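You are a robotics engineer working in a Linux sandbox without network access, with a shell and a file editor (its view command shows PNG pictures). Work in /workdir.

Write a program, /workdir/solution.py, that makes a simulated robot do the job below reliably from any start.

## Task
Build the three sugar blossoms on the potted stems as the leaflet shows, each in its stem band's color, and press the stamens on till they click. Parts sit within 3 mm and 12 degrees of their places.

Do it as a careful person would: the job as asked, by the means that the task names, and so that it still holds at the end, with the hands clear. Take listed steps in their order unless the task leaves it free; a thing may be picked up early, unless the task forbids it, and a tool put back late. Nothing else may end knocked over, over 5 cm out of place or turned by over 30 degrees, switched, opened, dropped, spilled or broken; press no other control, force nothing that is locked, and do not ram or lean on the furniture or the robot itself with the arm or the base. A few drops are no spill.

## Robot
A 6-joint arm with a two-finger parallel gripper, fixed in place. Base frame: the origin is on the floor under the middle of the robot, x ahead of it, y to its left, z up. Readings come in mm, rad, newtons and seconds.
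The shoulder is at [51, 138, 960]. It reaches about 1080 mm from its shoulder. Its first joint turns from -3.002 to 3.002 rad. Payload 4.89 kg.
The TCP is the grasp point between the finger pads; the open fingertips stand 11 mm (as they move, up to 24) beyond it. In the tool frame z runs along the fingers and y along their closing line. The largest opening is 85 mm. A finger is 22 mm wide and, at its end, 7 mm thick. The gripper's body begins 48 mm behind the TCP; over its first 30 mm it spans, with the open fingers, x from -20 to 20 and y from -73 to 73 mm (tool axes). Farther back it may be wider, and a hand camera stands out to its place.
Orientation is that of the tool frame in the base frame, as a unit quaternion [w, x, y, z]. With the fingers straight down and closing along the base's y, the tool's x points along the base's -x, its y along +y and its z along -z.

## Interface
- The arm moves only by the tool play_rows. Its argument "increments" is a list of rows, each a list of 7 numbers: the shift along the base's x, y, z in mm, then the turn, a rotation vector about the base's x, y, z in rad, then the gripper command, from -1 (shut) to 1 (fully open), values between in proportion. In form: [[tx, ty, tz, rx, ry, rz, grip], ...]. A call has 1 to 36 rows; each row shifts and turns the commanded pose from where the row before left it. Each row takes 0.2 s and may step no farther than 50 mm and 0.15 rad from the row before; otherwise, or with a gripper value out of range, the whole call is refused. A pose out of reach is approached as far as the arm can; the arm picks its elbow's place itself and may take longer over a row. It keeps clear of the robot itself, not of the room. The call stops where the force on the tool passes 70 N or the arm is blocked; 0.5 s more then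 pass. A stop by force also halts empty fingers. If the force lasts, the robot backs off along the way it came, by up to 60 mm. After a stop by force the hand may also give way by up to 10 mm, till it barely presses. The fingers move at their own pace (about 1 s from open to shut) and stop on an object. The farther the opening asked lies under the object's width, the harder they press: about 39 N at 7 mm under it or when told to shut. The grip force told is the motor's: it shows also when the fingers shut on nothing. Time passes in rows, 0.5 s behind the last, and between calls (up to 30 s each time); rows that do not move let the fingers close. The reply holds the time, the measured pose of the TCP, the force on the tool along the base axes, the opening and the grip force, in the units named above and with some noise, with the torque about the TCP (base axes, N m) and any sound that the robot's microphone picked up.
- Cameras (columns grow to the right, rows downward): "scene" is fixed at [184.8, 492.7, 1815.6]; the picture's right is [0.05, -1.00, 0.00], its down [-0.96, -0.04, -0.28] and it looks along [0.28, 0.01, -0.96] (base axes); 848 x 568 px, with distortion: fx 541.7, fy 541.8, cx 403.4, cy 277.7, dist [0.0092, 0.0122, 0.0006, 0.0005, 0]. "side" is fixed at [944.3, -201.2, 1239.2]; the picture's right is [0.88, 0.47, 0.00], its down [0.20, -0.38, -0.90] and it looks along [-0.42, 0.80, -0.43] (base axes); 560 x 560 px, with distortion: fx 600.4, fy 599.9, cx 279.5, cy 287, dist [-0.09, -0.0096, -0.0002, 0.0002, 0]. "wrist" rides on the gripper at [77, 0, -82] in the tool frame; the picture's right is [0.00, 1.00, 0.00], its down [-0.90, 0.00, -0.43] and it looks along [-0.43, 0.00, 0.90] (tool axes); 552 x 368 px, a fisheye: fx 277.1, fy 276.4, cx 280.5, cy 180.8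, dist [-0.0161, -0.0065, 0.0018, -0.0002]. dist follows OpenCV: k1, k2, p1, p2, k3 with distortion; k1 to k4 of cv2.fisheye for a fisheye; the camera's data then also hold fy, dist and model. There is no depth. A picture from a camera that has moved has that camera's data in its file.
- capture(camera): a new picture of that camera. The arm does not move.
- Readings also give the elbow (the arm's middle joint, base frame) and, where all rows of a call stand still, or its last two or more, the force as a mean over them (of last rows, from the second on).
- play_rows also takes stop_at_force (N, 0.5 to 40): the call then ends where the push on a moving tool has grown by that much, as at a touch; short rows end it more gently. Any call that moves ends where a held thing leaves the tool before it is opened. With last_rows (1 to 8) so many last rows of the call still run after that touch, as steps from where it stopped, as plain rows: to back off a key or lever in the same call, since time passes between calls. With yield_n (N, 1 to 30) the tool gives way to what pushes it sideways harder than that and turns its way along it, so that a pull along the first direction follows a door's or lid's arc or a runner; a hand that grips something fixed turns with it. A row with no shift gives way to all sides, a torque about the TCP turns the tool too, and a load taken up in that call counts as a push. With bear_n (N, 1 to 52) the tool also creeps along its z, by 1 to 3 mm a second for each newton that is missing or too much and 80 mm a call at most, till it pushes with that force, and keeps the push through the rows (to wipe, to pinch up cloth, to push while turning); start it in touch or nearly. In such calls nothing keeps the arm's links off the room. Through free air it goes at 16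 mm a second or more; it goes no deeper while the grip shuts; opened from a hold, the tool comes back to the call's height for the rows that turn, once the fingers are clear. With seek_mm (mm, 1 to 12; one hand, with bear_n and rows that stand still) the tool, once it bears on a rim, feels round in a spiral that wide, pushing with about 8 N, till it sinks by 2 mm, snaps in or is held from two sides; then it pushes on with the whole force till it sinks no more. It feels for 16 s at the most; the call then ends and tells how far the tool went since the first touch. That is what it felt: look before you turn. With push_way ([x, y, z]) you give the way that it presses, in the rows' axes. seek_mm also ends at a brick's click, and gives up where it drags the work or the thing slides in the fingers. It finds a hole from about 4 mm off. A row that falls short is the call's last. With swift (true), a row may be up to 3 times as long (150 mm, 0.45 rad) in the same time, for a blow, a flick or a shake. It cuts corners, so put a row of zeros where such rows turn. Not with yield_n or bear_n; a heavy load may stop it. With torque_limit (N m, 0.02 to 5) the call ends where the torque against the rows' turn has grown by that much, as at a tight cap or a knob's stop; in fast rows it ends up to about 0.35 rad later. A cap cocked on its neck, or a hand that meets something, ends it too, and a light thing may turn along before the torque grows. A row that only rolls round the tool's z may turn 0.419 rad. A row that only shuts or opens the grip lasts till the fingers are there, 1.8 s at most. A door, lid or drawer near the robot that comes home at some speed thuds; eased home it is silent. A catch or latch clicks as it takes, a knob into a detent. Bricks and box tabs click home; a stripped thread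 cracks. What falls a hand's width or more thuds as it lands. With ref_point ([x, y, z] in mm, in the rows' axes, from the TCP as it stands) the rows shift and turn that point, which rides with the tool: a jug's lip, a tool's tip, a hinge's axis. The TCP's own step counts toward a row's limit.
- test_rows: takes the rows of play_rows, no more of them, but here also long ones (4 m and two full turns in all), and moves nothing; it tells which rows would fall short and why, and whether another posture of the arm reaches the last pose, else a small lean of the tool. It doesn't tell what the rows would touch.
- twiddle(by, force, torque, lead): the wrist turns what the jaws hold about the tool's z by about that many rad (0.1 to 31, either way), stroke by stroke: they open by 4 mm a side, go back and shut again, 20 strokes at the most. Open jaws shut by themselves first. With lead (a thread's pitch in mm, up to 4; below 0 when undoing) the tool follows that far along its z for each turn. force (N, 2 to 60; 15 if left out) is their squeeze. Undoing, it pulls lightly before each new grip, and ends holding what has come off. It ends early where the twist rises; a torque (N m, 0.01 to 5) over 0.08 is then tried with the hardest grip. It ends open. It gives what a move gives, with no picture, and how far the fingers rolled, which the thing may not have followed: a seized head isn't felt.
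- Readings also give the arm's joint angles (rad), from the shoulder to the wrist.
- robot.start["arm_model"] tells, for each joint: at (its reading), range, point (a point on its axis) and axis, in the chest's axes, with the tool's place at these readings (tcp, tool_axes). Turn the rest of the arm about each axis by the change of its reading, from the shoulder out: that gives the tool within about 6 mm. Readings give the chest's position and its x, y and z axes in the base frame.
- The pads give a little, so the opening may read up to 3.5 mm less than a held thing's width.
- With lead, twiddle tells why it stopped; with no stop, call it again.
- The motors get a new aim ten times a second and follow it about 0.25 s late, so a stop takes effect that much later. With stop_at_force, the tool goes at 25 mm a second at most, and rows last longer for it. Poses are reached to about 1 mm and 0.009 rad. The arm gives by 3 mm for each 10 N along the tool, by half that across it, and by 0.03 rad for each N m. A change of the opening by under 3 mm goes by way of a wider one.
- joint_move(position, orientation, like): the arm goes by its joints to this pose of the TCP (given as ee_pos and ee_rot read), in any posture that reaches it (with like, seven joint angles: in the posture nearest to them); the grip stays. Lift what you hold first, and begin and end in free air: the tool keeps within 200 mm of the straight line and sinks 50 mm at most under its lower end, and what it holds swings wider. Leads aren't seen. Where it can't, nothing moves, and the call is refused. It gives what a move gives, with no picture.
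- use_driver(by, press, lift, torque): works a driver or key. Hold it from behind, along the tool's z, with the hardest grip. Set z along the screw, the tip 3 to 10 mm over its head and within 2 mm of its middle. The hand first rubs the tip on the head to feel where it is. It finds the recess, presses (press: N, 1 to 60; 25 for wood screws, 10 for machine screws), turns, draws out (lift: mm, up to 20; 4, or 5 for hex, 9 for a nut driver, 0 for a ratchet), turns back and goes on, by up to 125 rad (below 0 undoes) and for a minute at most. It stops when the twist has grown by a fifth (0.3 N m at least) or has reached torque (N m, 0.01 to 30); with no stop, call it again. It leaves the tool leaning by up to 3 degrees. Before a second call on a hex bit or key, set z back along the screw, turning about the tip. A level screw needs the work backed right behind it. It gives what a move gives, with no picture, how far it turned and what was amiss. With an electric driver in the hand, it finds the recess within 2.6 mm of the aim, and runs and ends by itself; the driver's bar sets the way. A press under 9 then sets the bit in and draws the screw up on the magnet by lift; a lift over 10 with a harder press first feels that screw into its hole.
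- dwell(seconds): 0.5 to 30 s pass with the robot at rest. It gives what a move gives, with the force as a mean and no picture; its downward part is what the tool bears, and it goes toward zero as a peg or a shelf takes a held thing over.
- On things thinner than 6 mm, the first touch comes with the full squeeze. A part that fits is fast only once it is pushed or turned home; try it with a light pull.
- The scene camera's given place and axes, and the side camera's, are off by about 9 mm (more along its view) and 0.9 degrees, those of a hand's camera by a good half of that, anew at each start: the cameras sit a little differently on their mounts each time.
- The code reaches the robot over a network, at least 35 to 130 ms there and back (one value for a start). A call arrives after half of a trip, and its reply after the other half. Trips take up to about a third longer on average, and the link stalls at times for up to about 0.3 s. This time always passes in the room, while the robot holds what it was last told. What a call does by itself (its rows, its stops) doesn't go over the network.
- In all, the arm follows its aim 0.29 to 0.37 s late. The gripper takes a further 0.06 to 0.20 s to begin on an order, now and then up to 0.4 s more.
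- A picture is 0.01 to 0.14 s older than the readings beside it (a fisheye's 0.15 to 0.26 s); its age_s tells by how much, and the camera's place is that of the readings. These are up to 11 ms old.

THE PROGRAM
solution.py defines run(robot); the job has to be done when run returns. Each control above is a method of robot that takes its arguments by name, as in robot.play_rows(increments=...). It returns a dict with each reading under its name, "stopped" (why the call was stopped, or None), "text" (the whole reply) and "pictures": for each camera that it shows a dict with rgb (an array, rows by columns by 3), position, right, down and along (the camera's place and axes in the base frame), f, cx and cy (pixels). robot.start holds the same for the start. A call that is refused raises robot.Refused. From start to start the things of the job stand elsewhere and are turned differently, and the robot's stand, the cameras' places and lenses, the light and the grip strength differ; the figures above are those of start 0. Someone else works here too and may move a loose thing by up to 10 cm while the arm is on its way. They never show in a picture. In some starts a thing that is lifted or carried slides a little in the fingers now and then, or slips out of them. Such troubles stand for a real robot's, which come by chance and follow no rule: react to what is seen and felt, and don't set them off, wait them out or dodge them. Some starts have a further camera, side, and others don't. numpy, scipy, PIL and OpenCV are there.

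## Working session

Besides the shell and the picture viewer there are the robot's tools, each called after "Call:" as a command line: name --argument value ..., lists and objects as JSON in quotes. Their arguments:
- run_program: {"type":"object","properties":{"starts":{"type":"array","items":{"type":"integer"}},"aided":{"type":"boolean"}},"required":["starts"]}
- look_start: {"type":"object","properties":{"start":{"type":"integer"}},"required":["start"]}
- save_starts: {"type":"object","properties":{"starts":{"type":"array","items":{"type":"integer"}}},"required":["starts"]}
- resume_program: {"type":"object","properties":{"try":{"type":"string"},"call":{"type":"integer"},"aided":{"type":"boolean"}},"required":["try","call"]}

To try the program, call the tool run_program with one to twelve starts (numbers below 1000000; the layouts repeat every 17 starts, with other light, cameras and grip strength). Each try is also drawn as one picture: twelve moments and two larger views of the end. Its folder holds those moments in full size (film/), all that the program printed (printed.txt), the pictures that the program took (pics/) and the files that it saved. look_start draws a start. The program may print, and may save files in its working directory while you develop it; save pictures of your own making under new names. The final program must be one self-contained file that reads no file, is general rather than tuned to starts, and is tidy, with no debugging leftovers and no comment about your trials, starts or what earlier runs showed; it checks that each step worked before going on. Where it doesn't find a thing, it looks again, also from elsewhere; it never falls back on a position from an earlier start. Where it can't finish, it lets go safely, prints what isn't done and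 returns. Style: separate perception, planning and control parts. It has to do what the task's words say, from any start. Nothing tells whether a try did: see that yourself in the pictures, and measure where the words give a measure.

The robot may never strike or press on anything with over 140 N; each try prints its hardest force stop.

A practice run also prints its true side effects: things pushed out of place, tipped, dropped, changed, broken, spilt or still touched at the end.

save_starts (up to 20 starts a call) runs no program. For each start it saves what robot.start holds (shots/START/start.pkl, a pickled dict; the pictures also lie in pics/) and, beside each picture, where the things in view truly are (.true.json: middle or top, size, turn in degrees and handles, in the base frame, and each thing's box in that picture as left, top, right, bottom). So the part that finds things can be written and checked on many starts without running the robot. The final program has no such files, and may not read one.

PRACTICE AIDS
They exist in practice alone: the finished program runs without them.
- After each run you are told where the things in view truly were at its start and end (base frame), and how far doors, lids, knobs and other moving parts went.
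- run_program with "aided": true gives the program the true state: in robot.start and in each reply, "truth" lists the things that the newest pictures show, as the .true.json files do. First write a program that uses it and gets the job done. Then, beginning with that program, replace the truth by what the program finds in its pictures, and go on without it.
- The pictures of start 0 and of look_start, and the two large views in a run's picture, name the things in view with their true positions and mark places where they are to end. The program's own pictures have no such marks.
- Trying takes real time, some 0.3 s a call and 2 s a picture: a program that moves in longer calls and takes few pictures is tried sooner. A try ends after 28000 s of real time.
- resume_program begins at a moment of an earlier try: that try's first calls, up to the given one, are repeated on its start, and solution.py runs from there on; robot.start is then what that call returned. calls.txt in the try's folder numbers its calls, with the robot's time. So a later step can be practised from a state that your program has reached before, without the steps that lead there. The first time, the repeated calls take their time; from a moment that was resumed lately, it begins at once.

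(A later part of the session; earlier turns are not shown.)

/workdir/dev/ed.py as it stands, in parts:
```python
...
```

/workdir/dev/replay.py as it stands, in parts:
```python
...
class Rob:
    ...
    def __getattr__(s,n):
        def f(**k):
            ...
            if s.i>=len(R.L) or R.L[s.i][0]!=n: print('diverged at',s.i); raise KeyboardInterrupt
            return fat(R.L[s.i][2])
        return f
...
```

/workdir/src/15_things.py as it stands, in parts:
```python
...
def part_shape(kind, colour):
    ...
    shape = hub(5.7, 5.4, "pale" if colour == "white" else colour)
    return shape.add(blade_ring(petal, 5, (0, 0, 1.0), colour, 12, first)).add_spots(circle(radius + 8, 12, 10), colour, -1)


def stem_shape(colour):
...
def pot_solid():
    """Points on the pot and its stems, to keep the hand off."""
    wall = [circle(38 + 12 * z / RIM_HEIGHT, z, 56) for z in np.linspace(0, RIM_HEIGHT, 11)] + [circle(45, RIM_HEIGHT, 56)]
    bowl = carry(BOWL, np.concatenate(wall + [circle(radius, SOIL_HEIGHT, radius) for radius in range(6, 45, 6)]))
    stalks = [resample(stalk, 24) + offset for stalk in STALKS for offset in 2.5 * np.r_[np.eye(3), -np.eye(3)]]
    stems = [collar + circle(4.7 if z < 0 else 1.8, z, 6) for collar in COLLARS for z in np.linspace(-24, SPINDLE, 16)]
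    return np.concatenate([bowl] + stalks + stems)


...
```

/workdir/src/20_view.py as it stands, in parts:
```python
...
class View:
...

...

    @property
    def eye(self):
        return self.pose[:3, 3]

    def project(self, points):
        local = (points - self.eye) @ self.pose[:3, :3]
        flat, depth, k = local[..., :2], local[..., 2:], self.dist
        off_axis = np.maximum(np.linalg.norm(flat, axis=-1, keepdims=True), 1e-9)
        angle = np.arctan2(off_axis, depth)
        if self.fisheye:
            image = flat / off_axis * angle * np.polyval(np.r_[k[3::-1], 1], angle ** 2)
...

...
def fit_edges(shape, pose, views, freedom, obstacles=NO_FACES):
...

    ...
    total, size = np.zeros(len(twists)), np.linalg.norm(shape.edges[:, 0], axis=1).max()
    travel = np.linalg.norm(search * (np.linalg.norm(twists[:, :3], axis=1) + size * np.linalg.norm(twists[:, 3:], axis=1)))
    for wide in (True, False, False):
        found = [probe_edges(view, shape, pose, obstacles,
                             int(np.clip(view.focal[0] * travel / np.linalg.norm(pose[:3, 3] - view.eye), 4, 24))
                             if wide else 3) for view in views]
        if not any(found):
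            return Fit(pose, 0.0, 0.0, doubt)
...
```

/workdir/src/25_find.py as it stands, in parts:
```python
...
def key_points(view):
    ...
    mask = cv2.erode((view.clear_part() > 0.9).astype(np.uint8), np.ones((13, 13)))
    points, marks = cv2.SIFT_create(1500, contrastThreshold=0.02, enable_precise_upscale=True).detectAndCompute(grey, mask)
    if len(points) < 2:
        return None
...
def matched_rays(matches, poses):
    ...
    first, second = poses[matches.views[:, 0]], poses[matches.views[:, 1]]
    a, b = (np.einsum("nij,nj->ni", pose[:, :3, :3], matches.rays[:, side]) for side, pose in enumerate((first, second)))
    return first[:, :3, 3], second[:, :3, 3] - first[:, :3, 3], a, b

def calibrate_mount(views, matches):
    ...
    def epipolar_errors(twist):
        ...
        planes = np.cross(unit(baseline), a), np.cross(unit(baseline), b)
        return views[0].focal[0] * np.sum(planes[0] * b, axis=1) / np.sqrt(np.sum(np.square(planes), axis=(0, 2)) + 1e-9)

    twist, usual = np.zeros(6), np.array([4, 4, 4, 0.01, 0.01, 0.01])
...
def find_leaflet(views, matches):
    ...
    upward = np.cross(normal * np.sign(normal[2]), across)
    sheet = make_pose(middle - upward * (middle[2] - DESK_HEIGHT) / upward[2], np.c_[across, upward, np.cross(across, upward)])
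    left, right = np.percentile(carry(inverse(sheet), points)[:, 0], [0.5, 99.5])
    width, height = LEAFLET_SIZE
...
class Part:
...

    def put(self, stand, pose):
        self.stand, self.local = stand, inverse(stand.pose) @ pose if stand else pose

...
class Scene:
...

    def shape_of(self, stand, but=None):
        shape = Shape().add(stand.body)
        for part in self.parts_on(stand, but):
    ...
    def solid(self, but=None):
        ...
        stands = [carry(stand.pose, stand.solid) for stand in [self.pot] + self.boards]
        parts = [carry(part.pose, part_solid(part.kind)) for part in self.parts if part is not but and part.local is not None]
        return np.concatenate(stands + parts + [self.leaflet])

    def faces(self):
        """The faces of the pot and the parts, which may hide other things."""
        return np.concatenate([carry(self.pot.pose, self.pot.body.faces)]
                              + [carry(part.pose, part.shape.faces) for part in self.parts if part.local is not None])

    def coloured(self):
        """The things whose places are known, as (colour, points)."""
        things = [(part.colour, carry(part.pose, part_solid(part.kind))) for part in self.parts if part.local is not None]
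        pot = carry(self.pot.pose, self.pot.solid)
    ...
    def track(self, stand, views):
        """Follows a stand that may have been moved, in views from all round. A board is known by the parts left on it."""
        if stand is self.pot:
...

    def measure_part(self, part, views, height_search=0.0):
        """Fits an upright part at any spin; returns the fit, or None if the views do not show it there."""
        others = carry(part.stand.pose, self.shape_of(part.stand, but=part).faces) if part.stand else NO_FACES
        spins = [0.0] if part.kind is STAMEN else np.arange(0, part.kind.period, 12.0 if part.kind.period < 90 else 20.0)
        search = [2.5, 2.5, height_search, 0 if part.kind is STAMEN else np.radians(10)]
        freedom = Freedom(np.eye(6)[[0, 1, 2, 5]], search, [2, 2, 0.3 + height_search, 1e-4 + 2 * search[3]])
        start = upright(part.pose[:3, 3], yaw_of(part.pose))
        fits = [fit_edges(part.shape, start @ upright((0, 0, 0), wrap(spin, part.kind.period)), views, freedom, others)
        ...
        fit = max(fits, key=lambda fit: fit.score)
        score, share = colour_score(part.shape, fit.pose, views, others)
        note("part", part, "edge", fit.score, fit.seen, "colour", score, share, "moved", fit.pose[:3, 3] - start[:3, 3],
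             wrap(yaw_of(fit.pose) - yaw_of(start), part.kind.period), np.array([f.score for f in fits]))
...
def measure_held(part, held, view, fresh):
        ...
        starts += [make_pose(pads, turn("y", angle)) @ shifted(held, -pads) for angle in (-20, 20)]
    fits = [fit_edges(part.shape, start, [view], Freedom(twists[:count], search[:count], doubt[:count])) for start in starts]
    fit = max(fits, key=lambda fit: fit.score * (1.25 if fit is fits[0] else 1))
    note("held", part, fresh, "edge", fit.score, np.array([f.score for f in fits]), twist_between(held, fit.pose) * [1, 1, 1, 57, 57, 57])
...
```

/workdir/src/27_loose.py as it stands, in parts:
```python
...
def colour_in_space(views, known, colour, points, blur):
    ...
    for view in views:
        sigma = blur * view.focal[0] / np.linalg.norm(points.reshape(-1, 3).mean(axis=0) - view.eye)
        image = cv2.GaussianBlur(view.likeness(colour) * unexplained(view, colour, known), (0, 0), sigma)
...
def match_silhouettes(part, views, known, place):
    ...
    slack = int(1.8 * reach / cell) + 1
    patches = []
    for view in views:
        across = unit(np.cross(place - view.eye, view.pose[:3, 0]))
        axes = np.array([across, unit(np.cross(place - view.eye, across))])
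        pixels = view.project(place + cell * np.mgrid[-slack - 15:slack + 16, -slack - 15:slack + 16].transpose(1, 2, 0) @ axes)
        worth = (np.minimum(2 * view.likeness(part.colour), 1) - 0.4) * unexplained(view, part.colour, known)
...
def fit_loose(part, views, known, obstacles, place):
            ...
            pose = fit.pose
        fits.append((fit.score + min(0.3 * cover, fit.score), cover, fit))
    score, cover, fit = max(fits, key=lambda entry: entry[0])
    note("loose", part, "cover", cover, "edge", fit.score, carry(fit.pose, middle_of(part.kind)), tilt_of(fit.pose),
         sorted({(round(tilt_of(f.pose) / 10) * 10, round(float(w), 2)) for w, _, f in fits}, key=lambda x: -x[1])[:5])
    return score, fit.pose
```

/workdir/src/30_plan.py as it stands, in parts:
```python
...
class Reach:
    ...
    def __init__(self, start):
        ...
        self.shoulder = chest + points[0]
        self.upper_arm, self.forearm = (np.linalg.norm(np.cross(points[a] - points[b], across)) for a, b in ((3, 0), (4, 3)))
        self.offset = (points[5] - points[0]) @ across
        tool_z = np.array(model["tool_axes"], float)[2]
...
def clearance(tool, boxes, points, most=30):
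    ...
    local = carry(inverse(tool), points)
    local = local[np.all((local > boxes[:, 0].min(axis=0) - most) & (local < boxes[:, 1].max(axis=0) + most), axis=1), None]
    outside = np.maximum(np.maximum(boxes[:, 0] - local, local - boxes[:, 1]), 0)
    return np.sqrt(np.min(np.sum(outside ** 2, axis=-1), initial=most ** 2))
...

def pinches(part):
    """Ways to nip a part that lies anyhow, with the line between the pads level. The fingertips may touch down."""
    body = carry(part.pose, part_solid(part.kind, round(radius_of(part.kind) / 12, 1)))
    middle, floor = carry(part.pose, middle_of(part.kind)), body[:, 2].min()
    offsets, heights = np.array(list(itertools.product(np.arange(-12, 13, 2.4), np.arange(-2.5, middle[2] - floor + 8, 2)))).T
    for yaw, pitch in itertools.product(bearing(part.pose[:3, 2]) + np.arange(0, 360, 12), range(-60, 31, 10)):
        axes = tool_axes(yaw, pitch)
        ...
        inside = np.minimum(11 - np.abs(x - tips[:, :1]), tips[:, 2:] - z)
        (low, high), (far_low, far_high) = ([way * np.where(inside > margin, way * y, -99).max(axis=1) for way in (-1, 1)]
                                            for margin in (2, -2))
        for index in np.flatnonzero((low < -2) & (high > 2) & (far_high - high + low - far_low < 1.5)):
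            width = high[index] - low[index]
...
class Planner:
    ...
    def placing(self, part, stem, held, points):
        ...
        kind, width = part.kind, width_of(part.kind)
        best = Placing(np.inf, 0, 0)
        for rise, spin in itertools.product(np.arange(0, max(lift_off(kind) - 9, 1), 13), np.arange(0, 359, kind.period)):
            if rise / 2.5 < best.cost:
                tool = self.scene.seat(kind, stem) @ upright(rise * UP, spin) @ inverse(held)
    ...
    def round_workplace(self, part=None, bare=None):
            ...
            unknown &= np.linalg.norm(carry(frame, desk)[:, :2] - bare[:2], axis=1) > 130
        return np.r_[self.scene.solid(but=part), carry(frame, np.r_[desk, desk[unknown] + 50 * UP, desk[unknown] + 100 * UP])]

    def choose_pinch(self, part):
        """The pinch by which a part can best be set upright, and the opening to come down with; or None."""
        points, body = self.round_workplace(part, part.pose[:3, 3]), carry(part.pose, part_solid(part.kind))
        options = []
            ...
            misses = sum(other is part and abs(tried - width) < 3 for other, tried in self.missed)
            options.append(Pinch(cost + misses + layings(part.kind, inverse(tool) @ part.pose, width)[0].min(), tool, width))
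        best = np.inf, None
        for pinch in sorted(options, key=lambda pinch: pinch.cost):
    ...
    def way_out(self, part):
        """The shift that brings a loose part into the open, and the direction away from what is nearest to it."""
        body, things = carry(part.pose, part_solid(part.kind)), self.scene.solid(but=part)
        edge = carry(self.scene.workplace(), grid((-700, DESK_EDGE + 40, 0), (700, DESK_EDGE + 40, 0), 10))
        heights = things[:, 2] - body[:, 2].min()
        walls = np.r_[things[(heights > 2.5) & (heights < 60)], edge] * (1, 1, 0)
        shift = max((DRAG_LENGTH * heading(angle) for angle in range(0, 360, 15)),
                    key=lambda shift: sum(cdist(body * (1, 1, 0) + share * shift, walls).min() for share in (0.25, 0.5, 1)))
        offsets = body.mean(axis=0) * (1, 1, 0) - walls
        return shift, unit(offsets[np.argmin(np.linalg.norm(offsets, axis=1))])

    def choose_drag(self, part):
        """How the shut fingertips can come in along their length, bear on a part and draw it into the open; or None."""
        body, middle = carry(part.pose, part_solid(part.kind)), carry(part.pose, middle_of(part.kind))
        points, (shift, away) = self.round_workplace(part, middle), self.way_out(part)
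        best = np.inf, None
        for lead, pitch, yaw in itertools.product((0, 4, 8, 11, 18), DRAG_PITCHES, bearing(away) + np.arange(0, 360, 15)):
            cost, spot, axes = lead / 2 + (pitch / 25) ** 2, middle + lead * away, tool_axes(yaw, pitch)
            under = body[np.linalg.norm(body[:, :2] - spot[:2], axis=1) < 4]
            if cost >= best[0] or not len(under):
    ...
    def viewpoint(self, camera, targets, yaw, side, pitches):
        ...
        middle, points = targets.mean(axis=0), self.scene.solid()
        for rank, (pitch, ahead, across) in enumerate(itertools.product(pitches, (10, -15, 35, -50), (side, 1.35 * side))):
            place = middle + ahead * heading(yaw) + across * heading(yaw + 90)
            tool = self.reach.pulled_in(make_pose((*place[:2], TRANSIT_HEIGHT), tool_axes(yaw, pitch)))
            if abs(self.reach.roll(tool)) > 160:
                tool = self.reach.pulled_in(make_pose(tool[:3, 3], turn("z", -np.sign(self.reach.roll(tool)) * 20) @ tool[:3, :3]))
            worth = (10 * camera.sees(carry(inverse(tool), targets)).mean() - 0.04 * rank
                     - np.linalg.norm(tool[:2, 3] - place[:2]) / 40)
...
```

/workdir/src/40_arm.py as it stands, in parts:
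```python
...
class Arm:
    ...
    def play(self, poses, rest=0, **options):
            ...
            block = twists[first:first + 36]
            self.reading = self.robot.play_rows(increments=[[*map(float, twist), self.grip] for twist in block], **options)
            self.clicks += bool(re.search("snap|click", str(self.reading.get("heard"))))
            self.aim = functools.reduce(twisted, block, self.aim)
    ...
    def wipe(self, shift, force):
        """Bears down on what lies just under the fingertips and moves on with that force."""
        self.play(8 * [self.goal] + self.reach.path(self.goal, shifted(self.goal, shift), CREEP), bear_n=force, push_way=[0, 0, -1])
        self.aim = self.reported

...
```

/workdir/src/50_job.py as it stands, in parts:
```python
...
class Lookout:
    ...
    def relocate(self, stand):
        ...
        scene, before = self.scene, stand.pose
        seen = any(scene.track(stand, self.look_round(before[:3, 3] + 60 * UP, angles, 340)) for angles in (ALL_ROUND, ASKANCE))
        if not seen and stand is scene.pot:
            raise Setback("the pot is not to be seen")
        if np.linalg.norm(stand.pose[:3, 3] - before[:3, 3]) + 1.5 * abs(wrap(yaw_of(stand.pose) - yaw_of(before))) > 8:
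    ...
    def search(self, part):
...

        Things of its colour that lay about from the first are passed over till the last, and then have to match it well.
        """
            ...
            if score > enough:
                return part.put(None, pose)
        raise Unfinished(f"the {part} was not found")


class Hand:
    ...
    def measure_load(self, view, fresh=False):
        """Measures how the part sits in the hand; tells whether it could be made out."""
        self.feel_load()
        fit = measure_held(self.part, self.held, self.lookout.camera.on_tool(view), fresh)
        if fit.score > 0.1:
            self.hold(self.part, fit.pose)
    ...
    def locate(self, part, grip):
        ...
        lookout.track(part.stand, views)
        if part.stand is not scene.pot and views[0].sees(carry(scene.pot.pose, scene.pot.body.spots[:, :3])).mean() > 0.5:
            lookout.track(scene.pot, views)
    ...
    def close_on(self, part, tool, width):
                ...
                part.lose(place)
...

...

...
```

```bash
cd /workdir; cat > /tmp/e1.py <<'E'
exec(open('/workdir/dev/ed.py').read())
sub(T,'''    return shape.add(blade_ring(petal, 5, (0, 0, 1.0), colour, 12, first)).add_spots(circle(radius + 8, 12, 10), colour, -1)
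''','''    shape.add(blade_ring(petal, 5, (0, 0, 1.0), colour, 12, first))
    return shape.add_spots(circle(radius + 8, 12, 10), colour, -1)
''')
sub(T,'''    wall = [circle(38 + 12 * z / RIM_HEIGHT, z, 56) for z in np.linspace(0, RIM_HEIGHT, 11)] + [circle(45, RIM_HEIGHT, 56)]
    bowl = carry(BOWL, np.concatenate(wall + [circle(radius, SOIL_HEIGHT, radius) for radius in range(6, 45, 6)]))
''','''    wall = [circle(38 + 12 * z / RIM_HEIGHT, z, 56) for z in np.linspace(0, RIM_HEIGHT, 11)]
    soil = [circle(radius, SOIL_HEIGHT, radius) for radius in range(6, 45, 6)]
    bowl = carry(BOWL, np.concatenate(wall + [circle(45, RIM_HEIGHT, 56)] + soil))
''')
sub(V,'''    travel = np.linalg.norm(search * (np.linalg.norm(twists[:, :3], axis=1) + size * np.linalg.norm(twists[:, 3:], axis=1)))
    for wide in (True, False, False):
        found = [probe_edges(view, shape, pose, obstacles,
                             int(np.clip(view.focal[0] * travel / np.linalg.norm(pose[:3, 3] - view.eye), 4, 24))
                             if wide else 3) for view in views]
''','''    paces = np.linalg.norm(twists[:, :3], axis=1) + size * np.linalg.norm(twists[:, 3:], axis=1)
    travel = np.linalg.norm(search * paces)
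    for wide in (True, False, False):
        reaches = [int(np.clip(travel * view.scale_at(pose[:3, 3]), 4, 24)) if wide else 3 for view in views]
        found = [probe_edges(view, shape, pose, obstacles, reach) for view, reach in zip(views, reaches)]
''')
sub(V,'''    def project(self, points):
''','''    def scale_at(self, point):
        """Pixels for each mm."""
        return self.focal[0] / np.linalg.norm(point - self.eye)

    def project(self, points):
''')
sub(L,'''sigma = blur * view.focal[0] / np.linalg.norm(points.reshape(-1, 3).mean(axis=0) - view.eye)''','''sigma = blur * view.scale_at(points.reshape(-1, 3).mean(axis=0))''')
sub(F,'''    points, marks = cv2.SIFT_create(1500, contrastThreshold=0.02, enable_precise_upscale=True).detectAndCompute(grey, mask)
''','''    detector = cv2.SIFT_create(1500, contrastThreshold=0.02, enable_precise_upscale=True)
    points, marks = detector.detectAndCompute(grey, mask)
''')
sub(F,'''    a, b = (np.einsum("nij,nj->ni", pose[:, :3, :3], matches.rays[:, side]) for side, pose in enumerate((first, second)))
''','''    a = np.einsum("nij,nj->ni", first[:, :3, :3], matches.rays[:, 0])
    b = np.einsum("nij,nj->ni", second[:, :3, :3], matches.rays[:, 1])
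''')
sub(F,'''        return views[0].focal[0] * np.sum(planes[0] * b, axis=1) / np.sqrt(np.sum(np.square(planes), axis=(0, 2)) + 1e-9)
''','''        slope = np.sqrt(np.sum(np.square(planes), axis=(0, 2)) + 1e-9)
        return views[0].focal[0] * np.sum(planes[0] * b, axis=1) / slope
''')
sub(F,'''    sheet = make_pose(middle - upward * (middle[2] - DESK_HEIGHT) / upward[2], np.c_[across, upward, np.cross(across, upward)])
''','''    foot = middle - upward * (middle[2] - DESK_HEIGHT) / upward[2]
    sheet = make_pose(foot, np.c_[across, upward, np.cross(across, upward)])
''')
sub(F,'''    def shape_of(self, stand, but=None):
''','''    def known_parts(self, but=None):
        return [part for part in self.parts if part.local is not None and part is not but]

    def shape_of(self, stand, but=None):
''')
sub(F,'''        parts = [carry(part.pose, part_solid(part.kind)) for part in self.parts if part is not but and part.local is not None]
        return np.concatenate(stands + parts + [self.leaflet])
''','''        return np.concatenate(stands + [part.solid for part in self.known_parts(but)] + [self.leaflet])
''')
sub(F,'''        return np.concatenate([carry(self.pot.pose, self.pot.body.faces)]
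                              + [carry(part.pose, part.shape.faces) for part in self.parts if part.local is not None])
''','''        parts = [carry(part.pose, part.shape.faces) for part in self.known_parts()]
        return np.concatenate([carry(self.pot.pose, self.pot.body.faces)] + parts)
''')
sub(F,'''[(part.colour, carry(part.pose, part_solid(part.kind))) for part in self.parts if part.local is not None]''','''[(part.colour, part.solid) for part in self.known_parts()]''')
sub(F,'''    def put(self, stand, pose):
''','''    @property
    def solid(self):
        return carry(self.pose, part_solid(self.kind))

    @property
    def middle(self):
        return carry(self.pose, middle_of(self.kind))

    def put(self, stand, pose):
''')
sub(F,'''"""Follows a stand that may have been moved, in views from all round. A board is known by the parts left on it."""''','''"""Follows a stand that may have been moved, in views from all round. A board is known by its parts."""''')
sub(F,'''        spins = [0.0] if part.kind is STAMEN else np.arange(0, part.kind.period, 12.0 if part.kind.period < 90 else 20.0)
''','''        spins = [0.0] if part.kind is STAMEN else np.arange(0, part.kind.period, 20.0 if part.kind is LEAVES else 12.0)
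''')
sub(F,'''    def measure_part(self, part, views, height_search=0.0):''','''    def measure_part(self, part, views):''')
sub(F,'''        search = [2.5, 2.5, height_search, 0 if part.kind is STAMEN else np.radians(10)]
        freedom = Freedom(np.eye(6)[[0, 1, 2, 5]], search, [2, 2, 0.3 + height_search, 1e-4 + 2 * search[3]])
''','''        spin_search = 0 if part.kind is STAMEN else np.radians(10)
        freedom = Freedom(np.eye(6)[[0, 1, 2, 5]], [2.5, 2.5, 0, spin_search], [2, 2, 0.3, 1e-4 + 2 * spin_search])
''')
sub(F,'''        score, share = colour_score(part.shape, fit.pose, views, others)
        note("part", part, "edge", fit.score, fit.seen, "colour", score, share, "moved",''','''        score, _ = colour_score(part.shape, fit.pose, views, others)
        note("part", part, "edge", fit.score, fit.seen, "colour", score, _, "moved",''')
sub(F,'''    fits = [fit_edges(part.shape, start, [view], Freedom(twists[:count], search[:count], doubt[:count])) for start in starts]
''','''    freedom = Freedom(twists[:count], search[:count], doubt[:count])
    fits = [fit_edges(part.shape, start, [view], freedom) for start in starts]
''')
sub(L,'''    patches = []
    for view in views:
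''','''    plane = cell * np.mgrid[-slack - 15:slack + 16, -slack - 15:slack + 16].transpose(1, 2, 0)
    patches = []
    for view in views:
''')
sub(L,'''view.project(place + cell * np.mgrid[-slack - 15:slack + 16, -slack - 15:slack + 16].transpose(1, 2, 0) @ axes)''','''view.project(place + plane @ axes)''')
sub(L,'''    score, cover, fit = max(fits, key=lambda entry: entry[0])
    note("loose", part, "cover", cover,''','''    score, fit = max(fits, key=lambda entry: entry[0])
    note("loose", part, "cover", (score - fit.score) / 0.3,''')
sub(L,'''min(0.3 * cover, fit.score), cover, fit))''','''min(0.3 * cover, fit.score), fit))''')
sub(L,'''for w, _, f in fits}''','''for w, f in fits}''')
sub(P,'''        self.upper_arm, self.forearm = (np.linalg.norm(np.cross(points[a] - points[b], across)) for a, b in ((3, 0), (4, 3)))
''','''        self.upper_arm = np.linalg.norm(np.cross(points[3] - points[0], across))
        self.forearm = np.linalg.norm(np.cross(points[4] - points[3], across))
''')
sub(P,'''    local = local[np.all((local > boxes[:, 0].min(axis=0) - most) & (local < boxes[:, 1].max(axis=0) + most), axis=1), None]
''','''    near = np.all((local > boxes[:, 0].min(axis=0) - most) & (local < boxes[:, 1].max(axis=0) + most), axis=1)
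    local = local[near, None]
''')
sub(P,'''    middle, floor = carry(part.pose, middle_of(part.kind)), body[:, 2].min()
    offsets, heights = np.array(list(itertools.product(np.arange(-12, 13, 2.4), np.arange(-2.5, middle[2] - floor + 8, 2)))).T
''','''    middle, floor = part.middle, body[:, 2].min()
    levels = np.arange(-2.5, middle[2] - floor + 8, 2)
    offsets, heights = np.array(list(itertools.product(np.arange(-12, 13, 2.4), levels))).T
''')
sub(P,'''        (low, high), (far_low, far_high) = ([way * np.where(inside > margin, way * y, -99).max(axis=1) for way in (-1, 1)]
                                            for margin in (2, -2))
''','''        (low, high), (far_low, far_high) = extents(y, inside > 2), extents(y, inside > -2)
''')
sub(P,'''def pinches(part):
''','''def extents(values, chosen):
    """The least and the greatest of the values that each row chooses."""
    return np.where(chosen, values, 99).min(axis=1), np.where(chosen, values, -99).max(axis=1)


def pinches(part):
''')
sub(P,'''        best = Placing(np.inf, 0, 0)
        for rise, spin in itertools.product(np.arange(0, max(lift_off(kind) - 9, 1), 13), np.arange(0, 359, kind.period)):
''','''        rises, spins = np.arange(0, max(lift_off(kind) - 9, 1), 13), np.arange(0, 359, kind.period)
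        best = Placing(np.inf, 0, 0)
        for rise, spin in itertools.product(rises, spins):
''')
sub(P,'''        return np.r_[self.scene.solid(but=part), carry(frame, np.r_[desk, desk[unknown] + 50 * UP, desk[unknown] + 100 * UP])]
''','''        clutter = np.r_[desk[unknown] + 50 * UP, desk[unknown] + 100 * UP]
        return np.r_[self.scene.solid(but=part), carry(frame, np.r_[desk, clutter])]
''')
sub(P,'''self.round_workplace(part, part.pose[:3, 3]), carry(part.pose, part_solid(part.kind))''','''self.round_workplace(part, part.pose[:3, 3]), part.solid''')
sub(P,'''            options.append(Pinch(cost + misses + layings(part.kind, inverse(tool) @ part.pose, width)[0].min(), tool, width))
''','''            landings, _ = layings(part.kind, inverse(tool) @ part.pose, width)
            options.append(Pinch(cost + misses + landings.min(), tool, width))
''')
sub(P,'''        body, things = carry(part.pose, part_solid(part.kind)), self.scene.solid(but=part)
''','''        body, things = part.solid, self.scene.solid(but=part)
''')
sub(P,'''        walls = np.r_[things[(heights > 2.5) & (heights < 60)], edge] * (1, 1, 0)
        shift = max((DRAG_LENGTH * heading(angle) for angle in range(0, 360, 15)),
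                    key=lambda shift: sum(cdist(body * (1, 1, 0) + share * shift, walls).min() for share in (0.25, 0.5, 1)))
        offsets = body.mean(axis=0) * (1, 1, 0) - walls
''','''        walls, outline = np.r_[things[(heights > 2.5) & (heights < 60)], edge] * (1, 1, 0), body * (1, 1, 0)
        shift = max((DRAG_LENGTH * heading(angle) for angle in range(0, 360, 15)),
                    key=lambda shift: sum(cdist(outline + share * shift, walls).min() for share in (0.25, 0.5, 1)))
        offsets = outline.mean(axis=0) - walls
''')
sub(P,'''        body, middle = carry(part.pose, part_solid(part.kind)), carry(part.pose, middle_of(part.kind))
''','''        body, middle = part.solid, part.middle
''')
sub(P,'''        for lead, pitch, yaw in itertools.product((0, 4, 8, 11, 18), DRAG_PITCHES, bearing(away) + np.arange(0, 360, 15)):
            cost, spot, axes = lead / 2 + (pitch / 25) ** 2, middle + lead * away, tool_axes(yaw, pitch)
''','''        for lead, pitch, yaw in itertools.product((0, 4, 8, 11, 18), DRAG_PITCHES, range(0, 360, 15)):
            cost, spot, axes = lead / 2 + (pitch / 25) ** 2, middle + lead * away, tool_axes(bearing(away) + yaw, pitch)
''')
sub(P,'''        for rank, (pitch, ahead, across) in enumerate(itertools.product(pitches, (10, -15, 35, -50), (side, 1.35 * side))):
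''','''        choices = itertools.product(pitches, (10, -15, 35, -50), (side, 1.35 * side))
        for rank, (pitch, ahead, across) in enumerate(choices):
''')
sub(P,'''            if abs(self.reach.roll(tool)) > 160:
                tool = self.reach.pulled_in(make_pose(tool[:3, 3], turn("z", -np.sign(self.reach.roll(tool)) * 20) @ tool[:3, :3]))
''','''            roll = self.reach.roll(tool)
            if abs(roll) > 160:
                tool = self.reach.pulled_in(make_pose(tool[:3, 3], tool_axes(yaw - 20 * np.sign(roll), pitch)))
''')
sub(A,'''            self.reading = self.robot.play_rows(increments=[[*map(float, twist), self.grip] for twist in block], **options)
''','''            rows = [[*map(float, twist), self.grip] for twist in block]
            self.reading = self.robot.play_rows(increments=rows, **options)
''')
sub(A,'''        self.play(8 * [self.goal] + self.reach.path(self.goal, shifted(self.goal, shift), CREEP), bear_n=force, push_way=[0, 0, -1])
''','''        poses = 8 * [self.goal] + self.reach.path(self.goal, shifted(self.goal, shift), CREEP)
        self.play(poses, bear_n=force, push_way=[0, 0, -1])
''')
sub(J,'''        seen = any(scene.track(stand, self.look_round(before[:3, 3] + 60 * UP, angles, 340)) for angles in (ALL_ROUND, ASKANCE))
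''','''        seen = any(scene.track(stand, self.look_round(before[:3, 3] + 60 * UP, angles, 340))
                   for angles in (ALL_ROUND, ASKANCE))
''')
sub(J,'''Things of its colour that lay about from the first are passed over till the last, and then have to match it well.''','''Things of its colour that lay about from the first come last, and then have to match it well.''')
sub(J,'''        if part.stand is not scene.pot and views[0].sees(carry(scene.pot.pose, scene.pot.body.spots[:, :3])).mean() > 0.5:
''','''        pot_in_sight = views[0].sees(carry(scene.pot.pose, scene.pot.body.spots[:, :3])).mean() > 0.5
        if pot_in_sight and part.stand is not scene.pot:
''')
sub(J,'''                return part.put(None, pose)
''','''                part.put(None, pose)
                return
''')
sub(J,'''                return part.put(self.scene.pot, guess.pose)
''','''                part.put(self.scene.pot, guess.pose)
                return
''')
sub(J,'''                return self.feel_load()
''','''                self.feel_load()
                return
''')
sub(J,'''                    return self.let_sit(stem, upright(STAMEN.seat * UP), self.arm.pose, self.arm.clicks)
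''','''                    self.let_sit(stem, upright(STAMEN.seat * UP), self.arm.pose, self.arm.clicks)
                    return
''')
E
cp -r src /tmp/src_v7pre; python /tmp/e1.py; python dev/build.py final; python dev/lint.py; grep -n "height_search\|measure_part(" src/*.py | cut -c1-140; python dev/replay.py 024_start209 | tail -4
```

```text
2174 lines
write-only attrs []
src/25_find.py:296:    def measure_part(self, part, views):
src/50_job.py:202:        fit = scene.measure_part(part, views)
src/50_job.py:414:            fit = scene.measure_part(part, views)
The purple blossom is built.
The pink blossom is built.
The white blossom is built.
{'find_by_colour': (49, 41), 'match_views': (21, 41), 'probe_edges': (18, 53), 'search_edges': (9, 65), 'choose_grip': (2, 36), 'viewpoint': (1, 36)} rss 343 60.68386101722717
```

```bash
cd /workdir; python - <<'E'
s=open('dev/replay.py').read()
s=s.replace("            return fat(R.L[s.i][2])","            if n=='play_rows' and (np.shape(k['increments'])!=np.shape(R.L[s.i][1]['increments']) or np.abs(np.subtract(k['increments'],R.L[s.i][1]['increments'])).max()>0.11): print('differs at',s.i); raise KeyboardInterrupt\n            return fat(R.L[s.i][2])")
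open('dev/replay.py','w').write(s)
E
(python dev/replay.py 024_start211 | tail -2 | cut -c1-100) & (python dev/replay.py 024_start216 | tail -2 | cut -c1-100); wait; python dev/build.py x_inject
```

```text
The white blossom is built.
{'find_by_colour': (49, 41), 'match_views': (21, 41), 'probe_edges': (18, 41), 'search_edges': (9, 1
The white blossom is built.
{'find_by_colour': (49, 41), 'match_views': (21, 41), 'probe_edges': (18, 53), 'search_edges': (9, 1
2268 lines
```

Call:
run_program --starts '[23,24,27,22,31,17]' --aided true

```text
start 23: the program ran to its end; ended at 2237 s after 1046 calls; force stops 0; side effects: none; picture: runs/025_start23/film.png
truly, at the start (base frame, mm): potted stems middle [530.0, 706.0, 851.0], turned -121.0 degrees; leaf pair middle [648.0, 629.0, 778.0], turned -48.0 degrees; calyx middle [572.0, 590.0, 781.0], turned -48.0 degrees; large petal ring middle [363.0, 887.0, 782.0], turned -51.0 degrees; small petal ring middle [353.0, 764.0, 782.0], turned -51.0 degrees; leaf pair middle [709.0, 562.0, 778.0], turned -48.0 degrees; calyx middle [602.0, 556.0, 781.0], turned -48.0 degrees; large petal ring middle [419.0, 818.0, 782.0], turned -51.0 degrees; small petal ring middle [239.0, 903.0, 782.0], turned -51.0 degrees; leaf pair middle [769.0, 496.0, 778.0], turned -48.0 degrees; calyx middle [632.0, 523.0, 781.0], turned -48.0 degrees; large petal ring middle [306.0, 957.0, 782.0], turned -51.0 degrees; small petal ring middle [296.0, 833.0, 782.0], turned -51.0 degrees; stamen middle [662.0, 489.0, 784.0], turned 132.0 degrees; stamen middle [692.0, 456.0, 784.0], turned 132.0 degrees; stamen middle [723.0, 423.0, 784.0], turned 132.0 degrees
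truly, at the end (base frame, mm): potted stems middle [530.0, 706.0, 851.0], turned -122.0 degrees; leaf pair middle [487.0, 644.0, 898.0], turned 59.0 degrees; calyx middle [488.0, 643.0, 907.0], turned -121.0 degrees; large petal ring middle [568.0, 774.0, 909.0], turned -51.0 degrees; small petal ring middle [577.0, 800.0, 757.0], turned 146.0 degrees; leaf pair middle [566.0, 773.0, 888.0], turned 59.0 degrees; calyx middle [567.0, 772.0, 897.0], turned -121.0 degrees; large petal ring middle [544.0, 697.0, 939.0], turned -122.0 degrees; small petal ring middle [543.0, 697.0, 945.0], turned -50.0 degrees; leaf pair middle [543.0, 697.0, 918.0], turned 59.0 degrees; calyx middle [543.0, 699.0, 927.0], turned 23.0 degrees; large petal ring middle [488.0, 645.0, 919.0], turned -50.0 degrees; small petal ring middle [486.0, 644.0, 925.0], turned -122.0 degrees; stamen middle [487.0, 644.0, 933.0], turned 162.0 degrees; stamen middle [692.0, 456.0, 784.0], turned 132.0 degrees; stamen middle [544.0, 698.0, 953.0], turned 175.0 degrees
Trying again: the white large ring had to be drawn into the open.
Left for now: the fingers cannot get at the white large ring.
Trying again: the pink large ring is not where it was.
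Left for now: the fingers cannot get at the white small ring.
Left for now: the fingers cannot get at the white small ring.
Left for now: the fingers cannot get at the white small ring.
Left for now: the fingers cannot get at the white small ring.
The purple blossom is built.
The pink blossom is built.
Not done on the white stem: small ring, stamen.
real 2281 s, cpu 224 s, 302 pictures

start 24: the program ran to its end; ended at 1690 s after 886 calls; force stops 0; side effects: none; picture: runs/025_start24/film.png
truly, at the start (base frame, mm): potted stems middle [509.0, 694.0, 851.0], turned 47.0 degrees; leaf pair middle [569.0, 575.0, 778.0], turned -38.0 degrees; calyx middle [500.0, 524.0, 781.0], turned -38.0 degrees; large petal ring middle [316.0, 888.0, 782.0], turned -44.0 degrees; small petal ring middle [321.0, 764.0, 782.0], turned -44.0 degrees; leaf pair middle [639.0, 519.0, 778.0], turned -38.0 degrees; calyx middle [535.0, 496.0, 781.0], turned -38.0 degrees; large petal ring middle [381.0, 825.0, 782.0], turned -44.0 degrees; small petal ring middle [192.0, 890.0, 782.0], turned -44.0 degrees; leaf pair middle [710.0, 463.0, 778.0], turned -38.0 degrees; calyx middle [570.0, 468.0, 781.0], turned -38.0 degrees; large petal ring middle [252.0, 951.0, 782.0], turned -44.0 degrees; small petal ring middle [257.0, 827.0, 782.0], turned -44.0 degrees; stamen middle [604.0, 439.0, 784.0], turned 142.0 degrees; stamen middle [640.0, 411.0, 784.0], turned 142.0 degrees; stamen middle [675.0, 383.0, 784.0], turned 142.0 degrees
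truly, at the end (base frame, mm): potted stems middle [508.0, 693.0, 851.0], turned 48.0 degrees; leaf pair middle [562.0, 747.0, 898.0], turned -132.0 degrees; calyx middle [563.0, 746.0, 907.0], turned -96.0 degrees; large petal ring middle [461.0, 635.0, 909.0], turned -24.0 degrees; small petal ring middle [460.0, 633.0, 915.0], turned -24.0 degrees; leaf pair middle [460.0, 634.0, 888.0], turned 47.0 degrees; calyx middle [459.0, 635.0, 897.0], turned 47.0 degrees; large petal ring middle [497.0, 704.0, 939.0], turned -25.0 degrees; small petal ring middle [496.0, 703.0, 945.0], turned 47.0 degrees; leaf pair middle [496.0, 704.0, 918.0], turned 47.0 degrees; calyx middle [497.0, 705.0, 927.0], turned -25.0 degrees; large petal ring middle [564.0, 746.0, 919.0], turned -96.0 degrees; small petal ring middle [562.0, 747.0, 925.0], turned -96.0 degrees; stamen middle [562.0, 747.0, 933.0], turned 126.0 degrees; stamen middle [460.0, 634.0, 923.0], turned 177.0 degrees; stamen middle [496.0, 704.0, 953.0], turned -136.0 degrees
Trying again: the fingers missed the pink small ring.
The purple blossom is built.
The pink blossom is built.
The white blossom is built.
real 1791 s, cpu 95 s, 244 pictures

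start 27: the program ran to its end; ended at 1987 s after 1015 calls; force stops 0; side effects: none; picture: runs/025_start27/film.png
truly, at the start (base frame, mm): potted stems middle [513.0, 622.0, 851.0], turned -158.0 degrees; leaf pair middle [653.0, 468.0, 778.0], turned -60.0 degrees; calyx middle [571.0, 446.0, 781.0], turned -60.0 degrees; large petal ring middle [319.0, 799.0, 782.0], turned -42.0 degrees; small petal ring middle [328.0, 675.0, 782.0], turned -42.0 degrees; leaf pair middle [698.0, 390.0, 778.0], turned -60.0 degrees; calyx middle [593.0, 407.0, 781.0], turned -60.0 degrees; large petal ring middle [385.0, 739.0, 782.0], turned -42.0 degrees; small petal ring middle [194.0, 796.0, 782.0], turned -42.0 degrees; leaf pair middle [743.0, 312.0, 778.0], turned -60.0 degrees; calyx middle [615.0, 368.0, 781.0], turned -60.0 degrees; large petal ring middle [252.0, 859.0, 782.0], turned -42.0 degrees; small petal ring middle [261.0, 735.0, 782.0], turned -42.0 degrees; stamen middle [636.0, 328.0, 784.0], turned 120.0 degrees; stamen middle [659.0, 289.0, 784.0], turned 120.0 degrees; stamen middle [681.0, 250.0, 784.0], turned 120.0 degrees
truly, at the end (base frame, mm): potted stems middle [512.0, 622.0, 851.0], turned -156.0 degrees; leaf pair middle [441.0, 596.0, 898.0], turned -158.0 degrees; calyx middle [440.0, 595.0, 907.0], turned 131.0 degrees; large petal ring middle [581.0, 656.0, 909.0], turned -84.0 degrees; small petal ring middle [581.0, 656.0, 915.0], turned 60.0 degrees; leaf pair middle [580.0, 656.0, 888.0], turned -157.0 degrees; calyx middle [579.0, 655.0, 897.0], turned 132.0 degrees; large petal ring middle [520.0, 607.0, 939.0], turned -84.0 degrees; small petal ring middle [518.0, 606.0, 945.0], turned -13.0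 degrees; leaf pair middle [518.0, 608.0, 918.0], turned 24.0 degrees; calyx middle [519.0, 607.0, 927.0], turned -156.0 degrees; large petal ring middle [442.0, 595.0, 919.0], turned -85.0 degrees; small petal ring middle [441.0, 595.0, 925.0], turned -13.0 degrees; stamen middle [441.0, 596.0, 933.0], turned 125.0 degrees; stamen middle [580.0, 656.0, 923.0], turned 125.0 degrees; stamen middle [519.0, 608.0, 953.0], turned 116.0 degrees
Trying again: the white small ring is not where it was.
The purple blossom is built.
The pink blossom is built.
The white blossom is built.
real 1943 s, cpu 109 s, 288 pictures

start 22: the program ran to its end; ended at 2284 s after 1100 calls; force stops 0; side effects: none; picture: runs/025_start22/film.png
truly, at the start (base frame, mm): potted stems middle [613.0, 706.0, 851.0], turned 109.0 degrees; leaf pair middle [737.0, 573.0, 778.0], turned -47.0 degrees; calyx middle [662.0, 533.0, 781.0], turned -47.0 degrees; large petal ring middle [404.0, 875.0, 782.0], turned -45.0 degrees; small petal ring middle [407.0, 751.0, 782.0], turned -45.0 degrees; leaf pair middle [799.0, 507.0, 778.0], turned -47.0 degrees; calyx middle [692.0, 500.0, 781.0], turned -47.0 degrees; large petal ring middle [468.0, 811.0, 782.0], turned -45.0 degrees; small petal ring middle [279.0, 878.0, 782.0], turned -45.0 degrees; leaf pair middle [860.0, 441.0, 778.0], turned -47.0 degrees; calyx middle [723.0, 467.0, 781.0], turned -47.0 degrees; large petal ring middle [340.0, 938.0, 782.0], turned -45.0 degrees; small petal ring middle [343.0, 814.0, 782.0], turned -45.0 degrees; stamen middle [753.0, 433.0, 784.0], turned 133.0 degrees; stamen middle [783.0, 400.0, 784.0], turned 133.0 degrees; stamen middle [814.0, 367.0, 784.0], turned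 133.0 degrees
truly, at the end (base frame, mm): potted stems middle [613.0, 706.0, 851.0], turned 111.0 degrees; leaf pair middle [590.0, 777.0, 898.0], turned -69.0 degrees; calyx middle [590.0, 777.0, 907.0], turned -109.0 degrees; large petal ring middle [645.0, 638.0, 909.0], turned -33.0 degrees; small petal ring middle [644.0, 637.0, 915.0], turned -103.0 degrees; leaf pair middle [644.0, 637.0, 888.0], turned 105.0 degrees; calyx middle [643.0, 638.0, 897.0], turned 39.0 degrees; large petal ring middle [599.0, 700.0, 939.0], turned -33.0 degrees; small petal ring middle [598.0, 699.0, 945.0], turned -32.0 degrees; leaf pair middle [598.0, 699.0, 918.0], turned 111.0 degrees; calyx middle [597.0, 699.0, 927.0], turned 111.0 degrees; large petal ring middle [590.0, 779.0, 919.0], turned -34.0 degrees; small petal ring middle [590.0, 778.0, 925.0], turned 110.0 degrees; stamen middle [589.0, 778.0, 933.0], turned 163.0 degrees; stamen middle [645.0, 636.0, 923.0], turned -154.0 degrees; stamen middle [598.0, 700.0, 953.0], turned 137.0 degrees
Trying again: the green calyx has turned in the fingers.
Trying again: the fingers missed the purple small ring.
Trying again: the fingers missed the white small ring.
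The purple blossom is built.
The pink blossom is built.
The white blossom is built.
real 2185 s, cpu 124 s, 292 pictures

start 31: the program ran to its end; ended at 2220 s after 1093 calls; force stops 0; side effects: none; picture: runs/025_start31/film.png
truly, at the start (base frame, mm): potted stems middle [590.0, 660.0, 851.0], turned 32.0 degrees; leaf pair middle [723.0, 461.0, 778.0], turned -40.0 degrees; calyx middle [653.0, 412.0, 781.0], turned -40.0 degrees; large petal ring middle [419.0, 814.0, 782.0], turned -60.0 degrees; small petal ring middle [390.0, 693.0, 782.0], turned -60.0 degrees; leaf pair middle [792.0, 404.0, 778.0], turned -40.0 degrees; calyx middle [687.0, 383.0, 781.0], turned -40.0 degrees; large petal ring middle [464.0, 736.0, 782.0], turned -60.0 degrees; small petal ring middle [300.0, 849.0, 782.0], turned -60.0 degrees; leaf pair middle [861.0, 346.0, 778.0], turned -40.0 degrees; calyx middle [722.0, 354.0, 781.0], turned -40.0 degrees; large petal ring middle [374.0, 892.0, 782.0], turned -60.0 degrees; small petal ring middle [345.0, 771.0, 782.0], turned -60.0 degrees; stamen middle [755.0, 325.0, 784.0], turned 140.0 degrees; stamen middle [790.0, 296.0, 784.0], turned 140.0 degrees; stamen middle [825.0, 267.0, 784.0], turned 140.0 degrees
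truly, at the end (base frame, mm): potted stems middle [590.0, 660.0, 851.0], turned 32.0 degrees; leaf pair middle [656.0, 696.0, 898.0], turned 31.0 degrees; calyx middle [656.0, 698.0, 907.0], turned 31.0 degrees; large petal ring middle [528.0, 617.0, 909.0], turned -113.0 degrees; small petal ring middle [527.0, 616.0, 915.0], turned 30.0 degrees; leaf pair middle [528.0, 617.0, 888.0], turned 32.0 degrees; calyx middle [527.0, 618.0, 897.0], turned 32.0 degrees; large petal ring middle [583.0, 673.0, 939.0], turned -114.0 degrees; small petal ring middle [582.0, 674.0, 945.0], turned 103.0 degrees; leaf pair middle [582.0, 673.0, 918.0], turned 31.0 degrees; calyx middle [581.0, 675.0, 927.0], turned 31.0 degrees; large petal ring middle [657.0, 696.0, 919.0], turned -114.0 degrees; small petal ring middle [656.0, 697.0, 925.0], turned -113.0 degrees; stamen middle [657.0, 697.0, 933.0], turned 117.0 degrees; stamen middle [527.0, 617.0, 923.0], turned -47.0 degrees; stamen middle [581.0, 674.0, 953.0], turned 162.0 degrees
Trying again: the pink large ring is not where it was.
Trying again: the fingers missed the pink small ring.
Trying again: a move was hindered (stopped in row 30: the held thing left the tool; the commanded pose is now the measured one).
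Trying again: the fingers missed the yellow stamen.
Trying again: the yellow stamen has come loose in the fingers.
The purple blossom is built.
The pink blossom is built.
The white blossom is built.
real 2081 s, cpu 109 s, 292 pictures

start 17: the program ran to its end; ended at 1648 s after 843 calls; force stops 0; side effects: none; picture: runs/025_start17/film.png
truly, at the start (base frame, mm): potted stems middle [556.0, 562.0, 851.0], turned -114.0 degrees; leaf pair middle [684.0, 428.0, 778.0], turned -41.0 degrees; calyx middle [613.0, 380.0, 781.0], turned -41.0 degrees; large petal ring middle [321.0, 802.0, 782.0], turned -44.0 degrees; small petal ring middle [327.0, 678.0, 782.0], turned -44.0 degrees; leaf pair middle [752.0, 369.0, 778.0], turned -41.0 degrees; calyx middle [647.0, 350.0, 781.0], turned -41.0 degrees; large petal ring middle [386.0, 740.0, 782.0], turned -44.0 degrees; small petal ring middle [196.0, 802.0, 782.0], turned -44.0 degrees; leaf pair middle [821.0, 311.0, 778.0], turned -41.0 degrees; calyx middle [682.0, 321.0, 781.0], turned -41.0 degrees; large petal ring middle [256.0, 864.0, 782.0], turned -44.0 degrees; small petal ring middle [262.0, 740.0, 782.0], turned -44.0 degrees; stamen middle [715.0, 291.0, 784.0], turned 139.0 degrees; stamen middle [749.0, 261.0, 784.0], turned 139.0 degrees; stamen middle [783.0, 232.0, 784.0], turned 139.0 degrees
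truly, at the end (base frame, mm): potted stems middle [559.0, 554.0, 851.0], turned -126.0 degrees; leaf pair middle [511.0, 496.0, 898.0], turned 54.0 degrees; calyx middle [511.0, 497.0, 907.0], turned 17.0 degrees; large petal ring middle [601.0, 618.0, 909.0], turned -54.0 degrees; small petal ring middle [601.0, 617.0, 915.0], turned 17.0 degrees; leaf pair middle [600.0, 617.0, 888.0], turned 54.0 degrees; calyx middle [601.0, 619.0, 897.0], turned -54.0 degrees; large petal ring middle [573.0, 545.0, 939.0], turned -53.0 degrees; small petal ring middle [572.0, 544.0, 945.0], turned -57.0 degrees; leaf pair middle [572.0, 545.0, 918.0], turned 54.0 degrees; calyx middle [571.0, 546.0, 927.0], turned 17.0 degrees; large petal ring middle [512.0, 497.0, 919.0], turned -54.0 degrees; small petal ring middle [511.0, 495.0, 925.0], turned 15.0 degrees; stamen middle [511.0, 495.0, 933.0], turned 155.0 degrees; stamen middle [601.0, 618.0, 923.0], turned 159.0 degrees; stamen middle [572.0, 545.0, 953.0], turned 158.0 degrees
Trying again: a move was hindered (the hand bears on something).
Trying again: the pot has moved.
Trying again: the purple small ring has turned in the fingers.
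Trying again: the white small ring is not where it was.
The purple blossom is built.
The pink blossom is built.
The white blossom is built.
real 1817 s, cpu 92 s, 245 pictures
```

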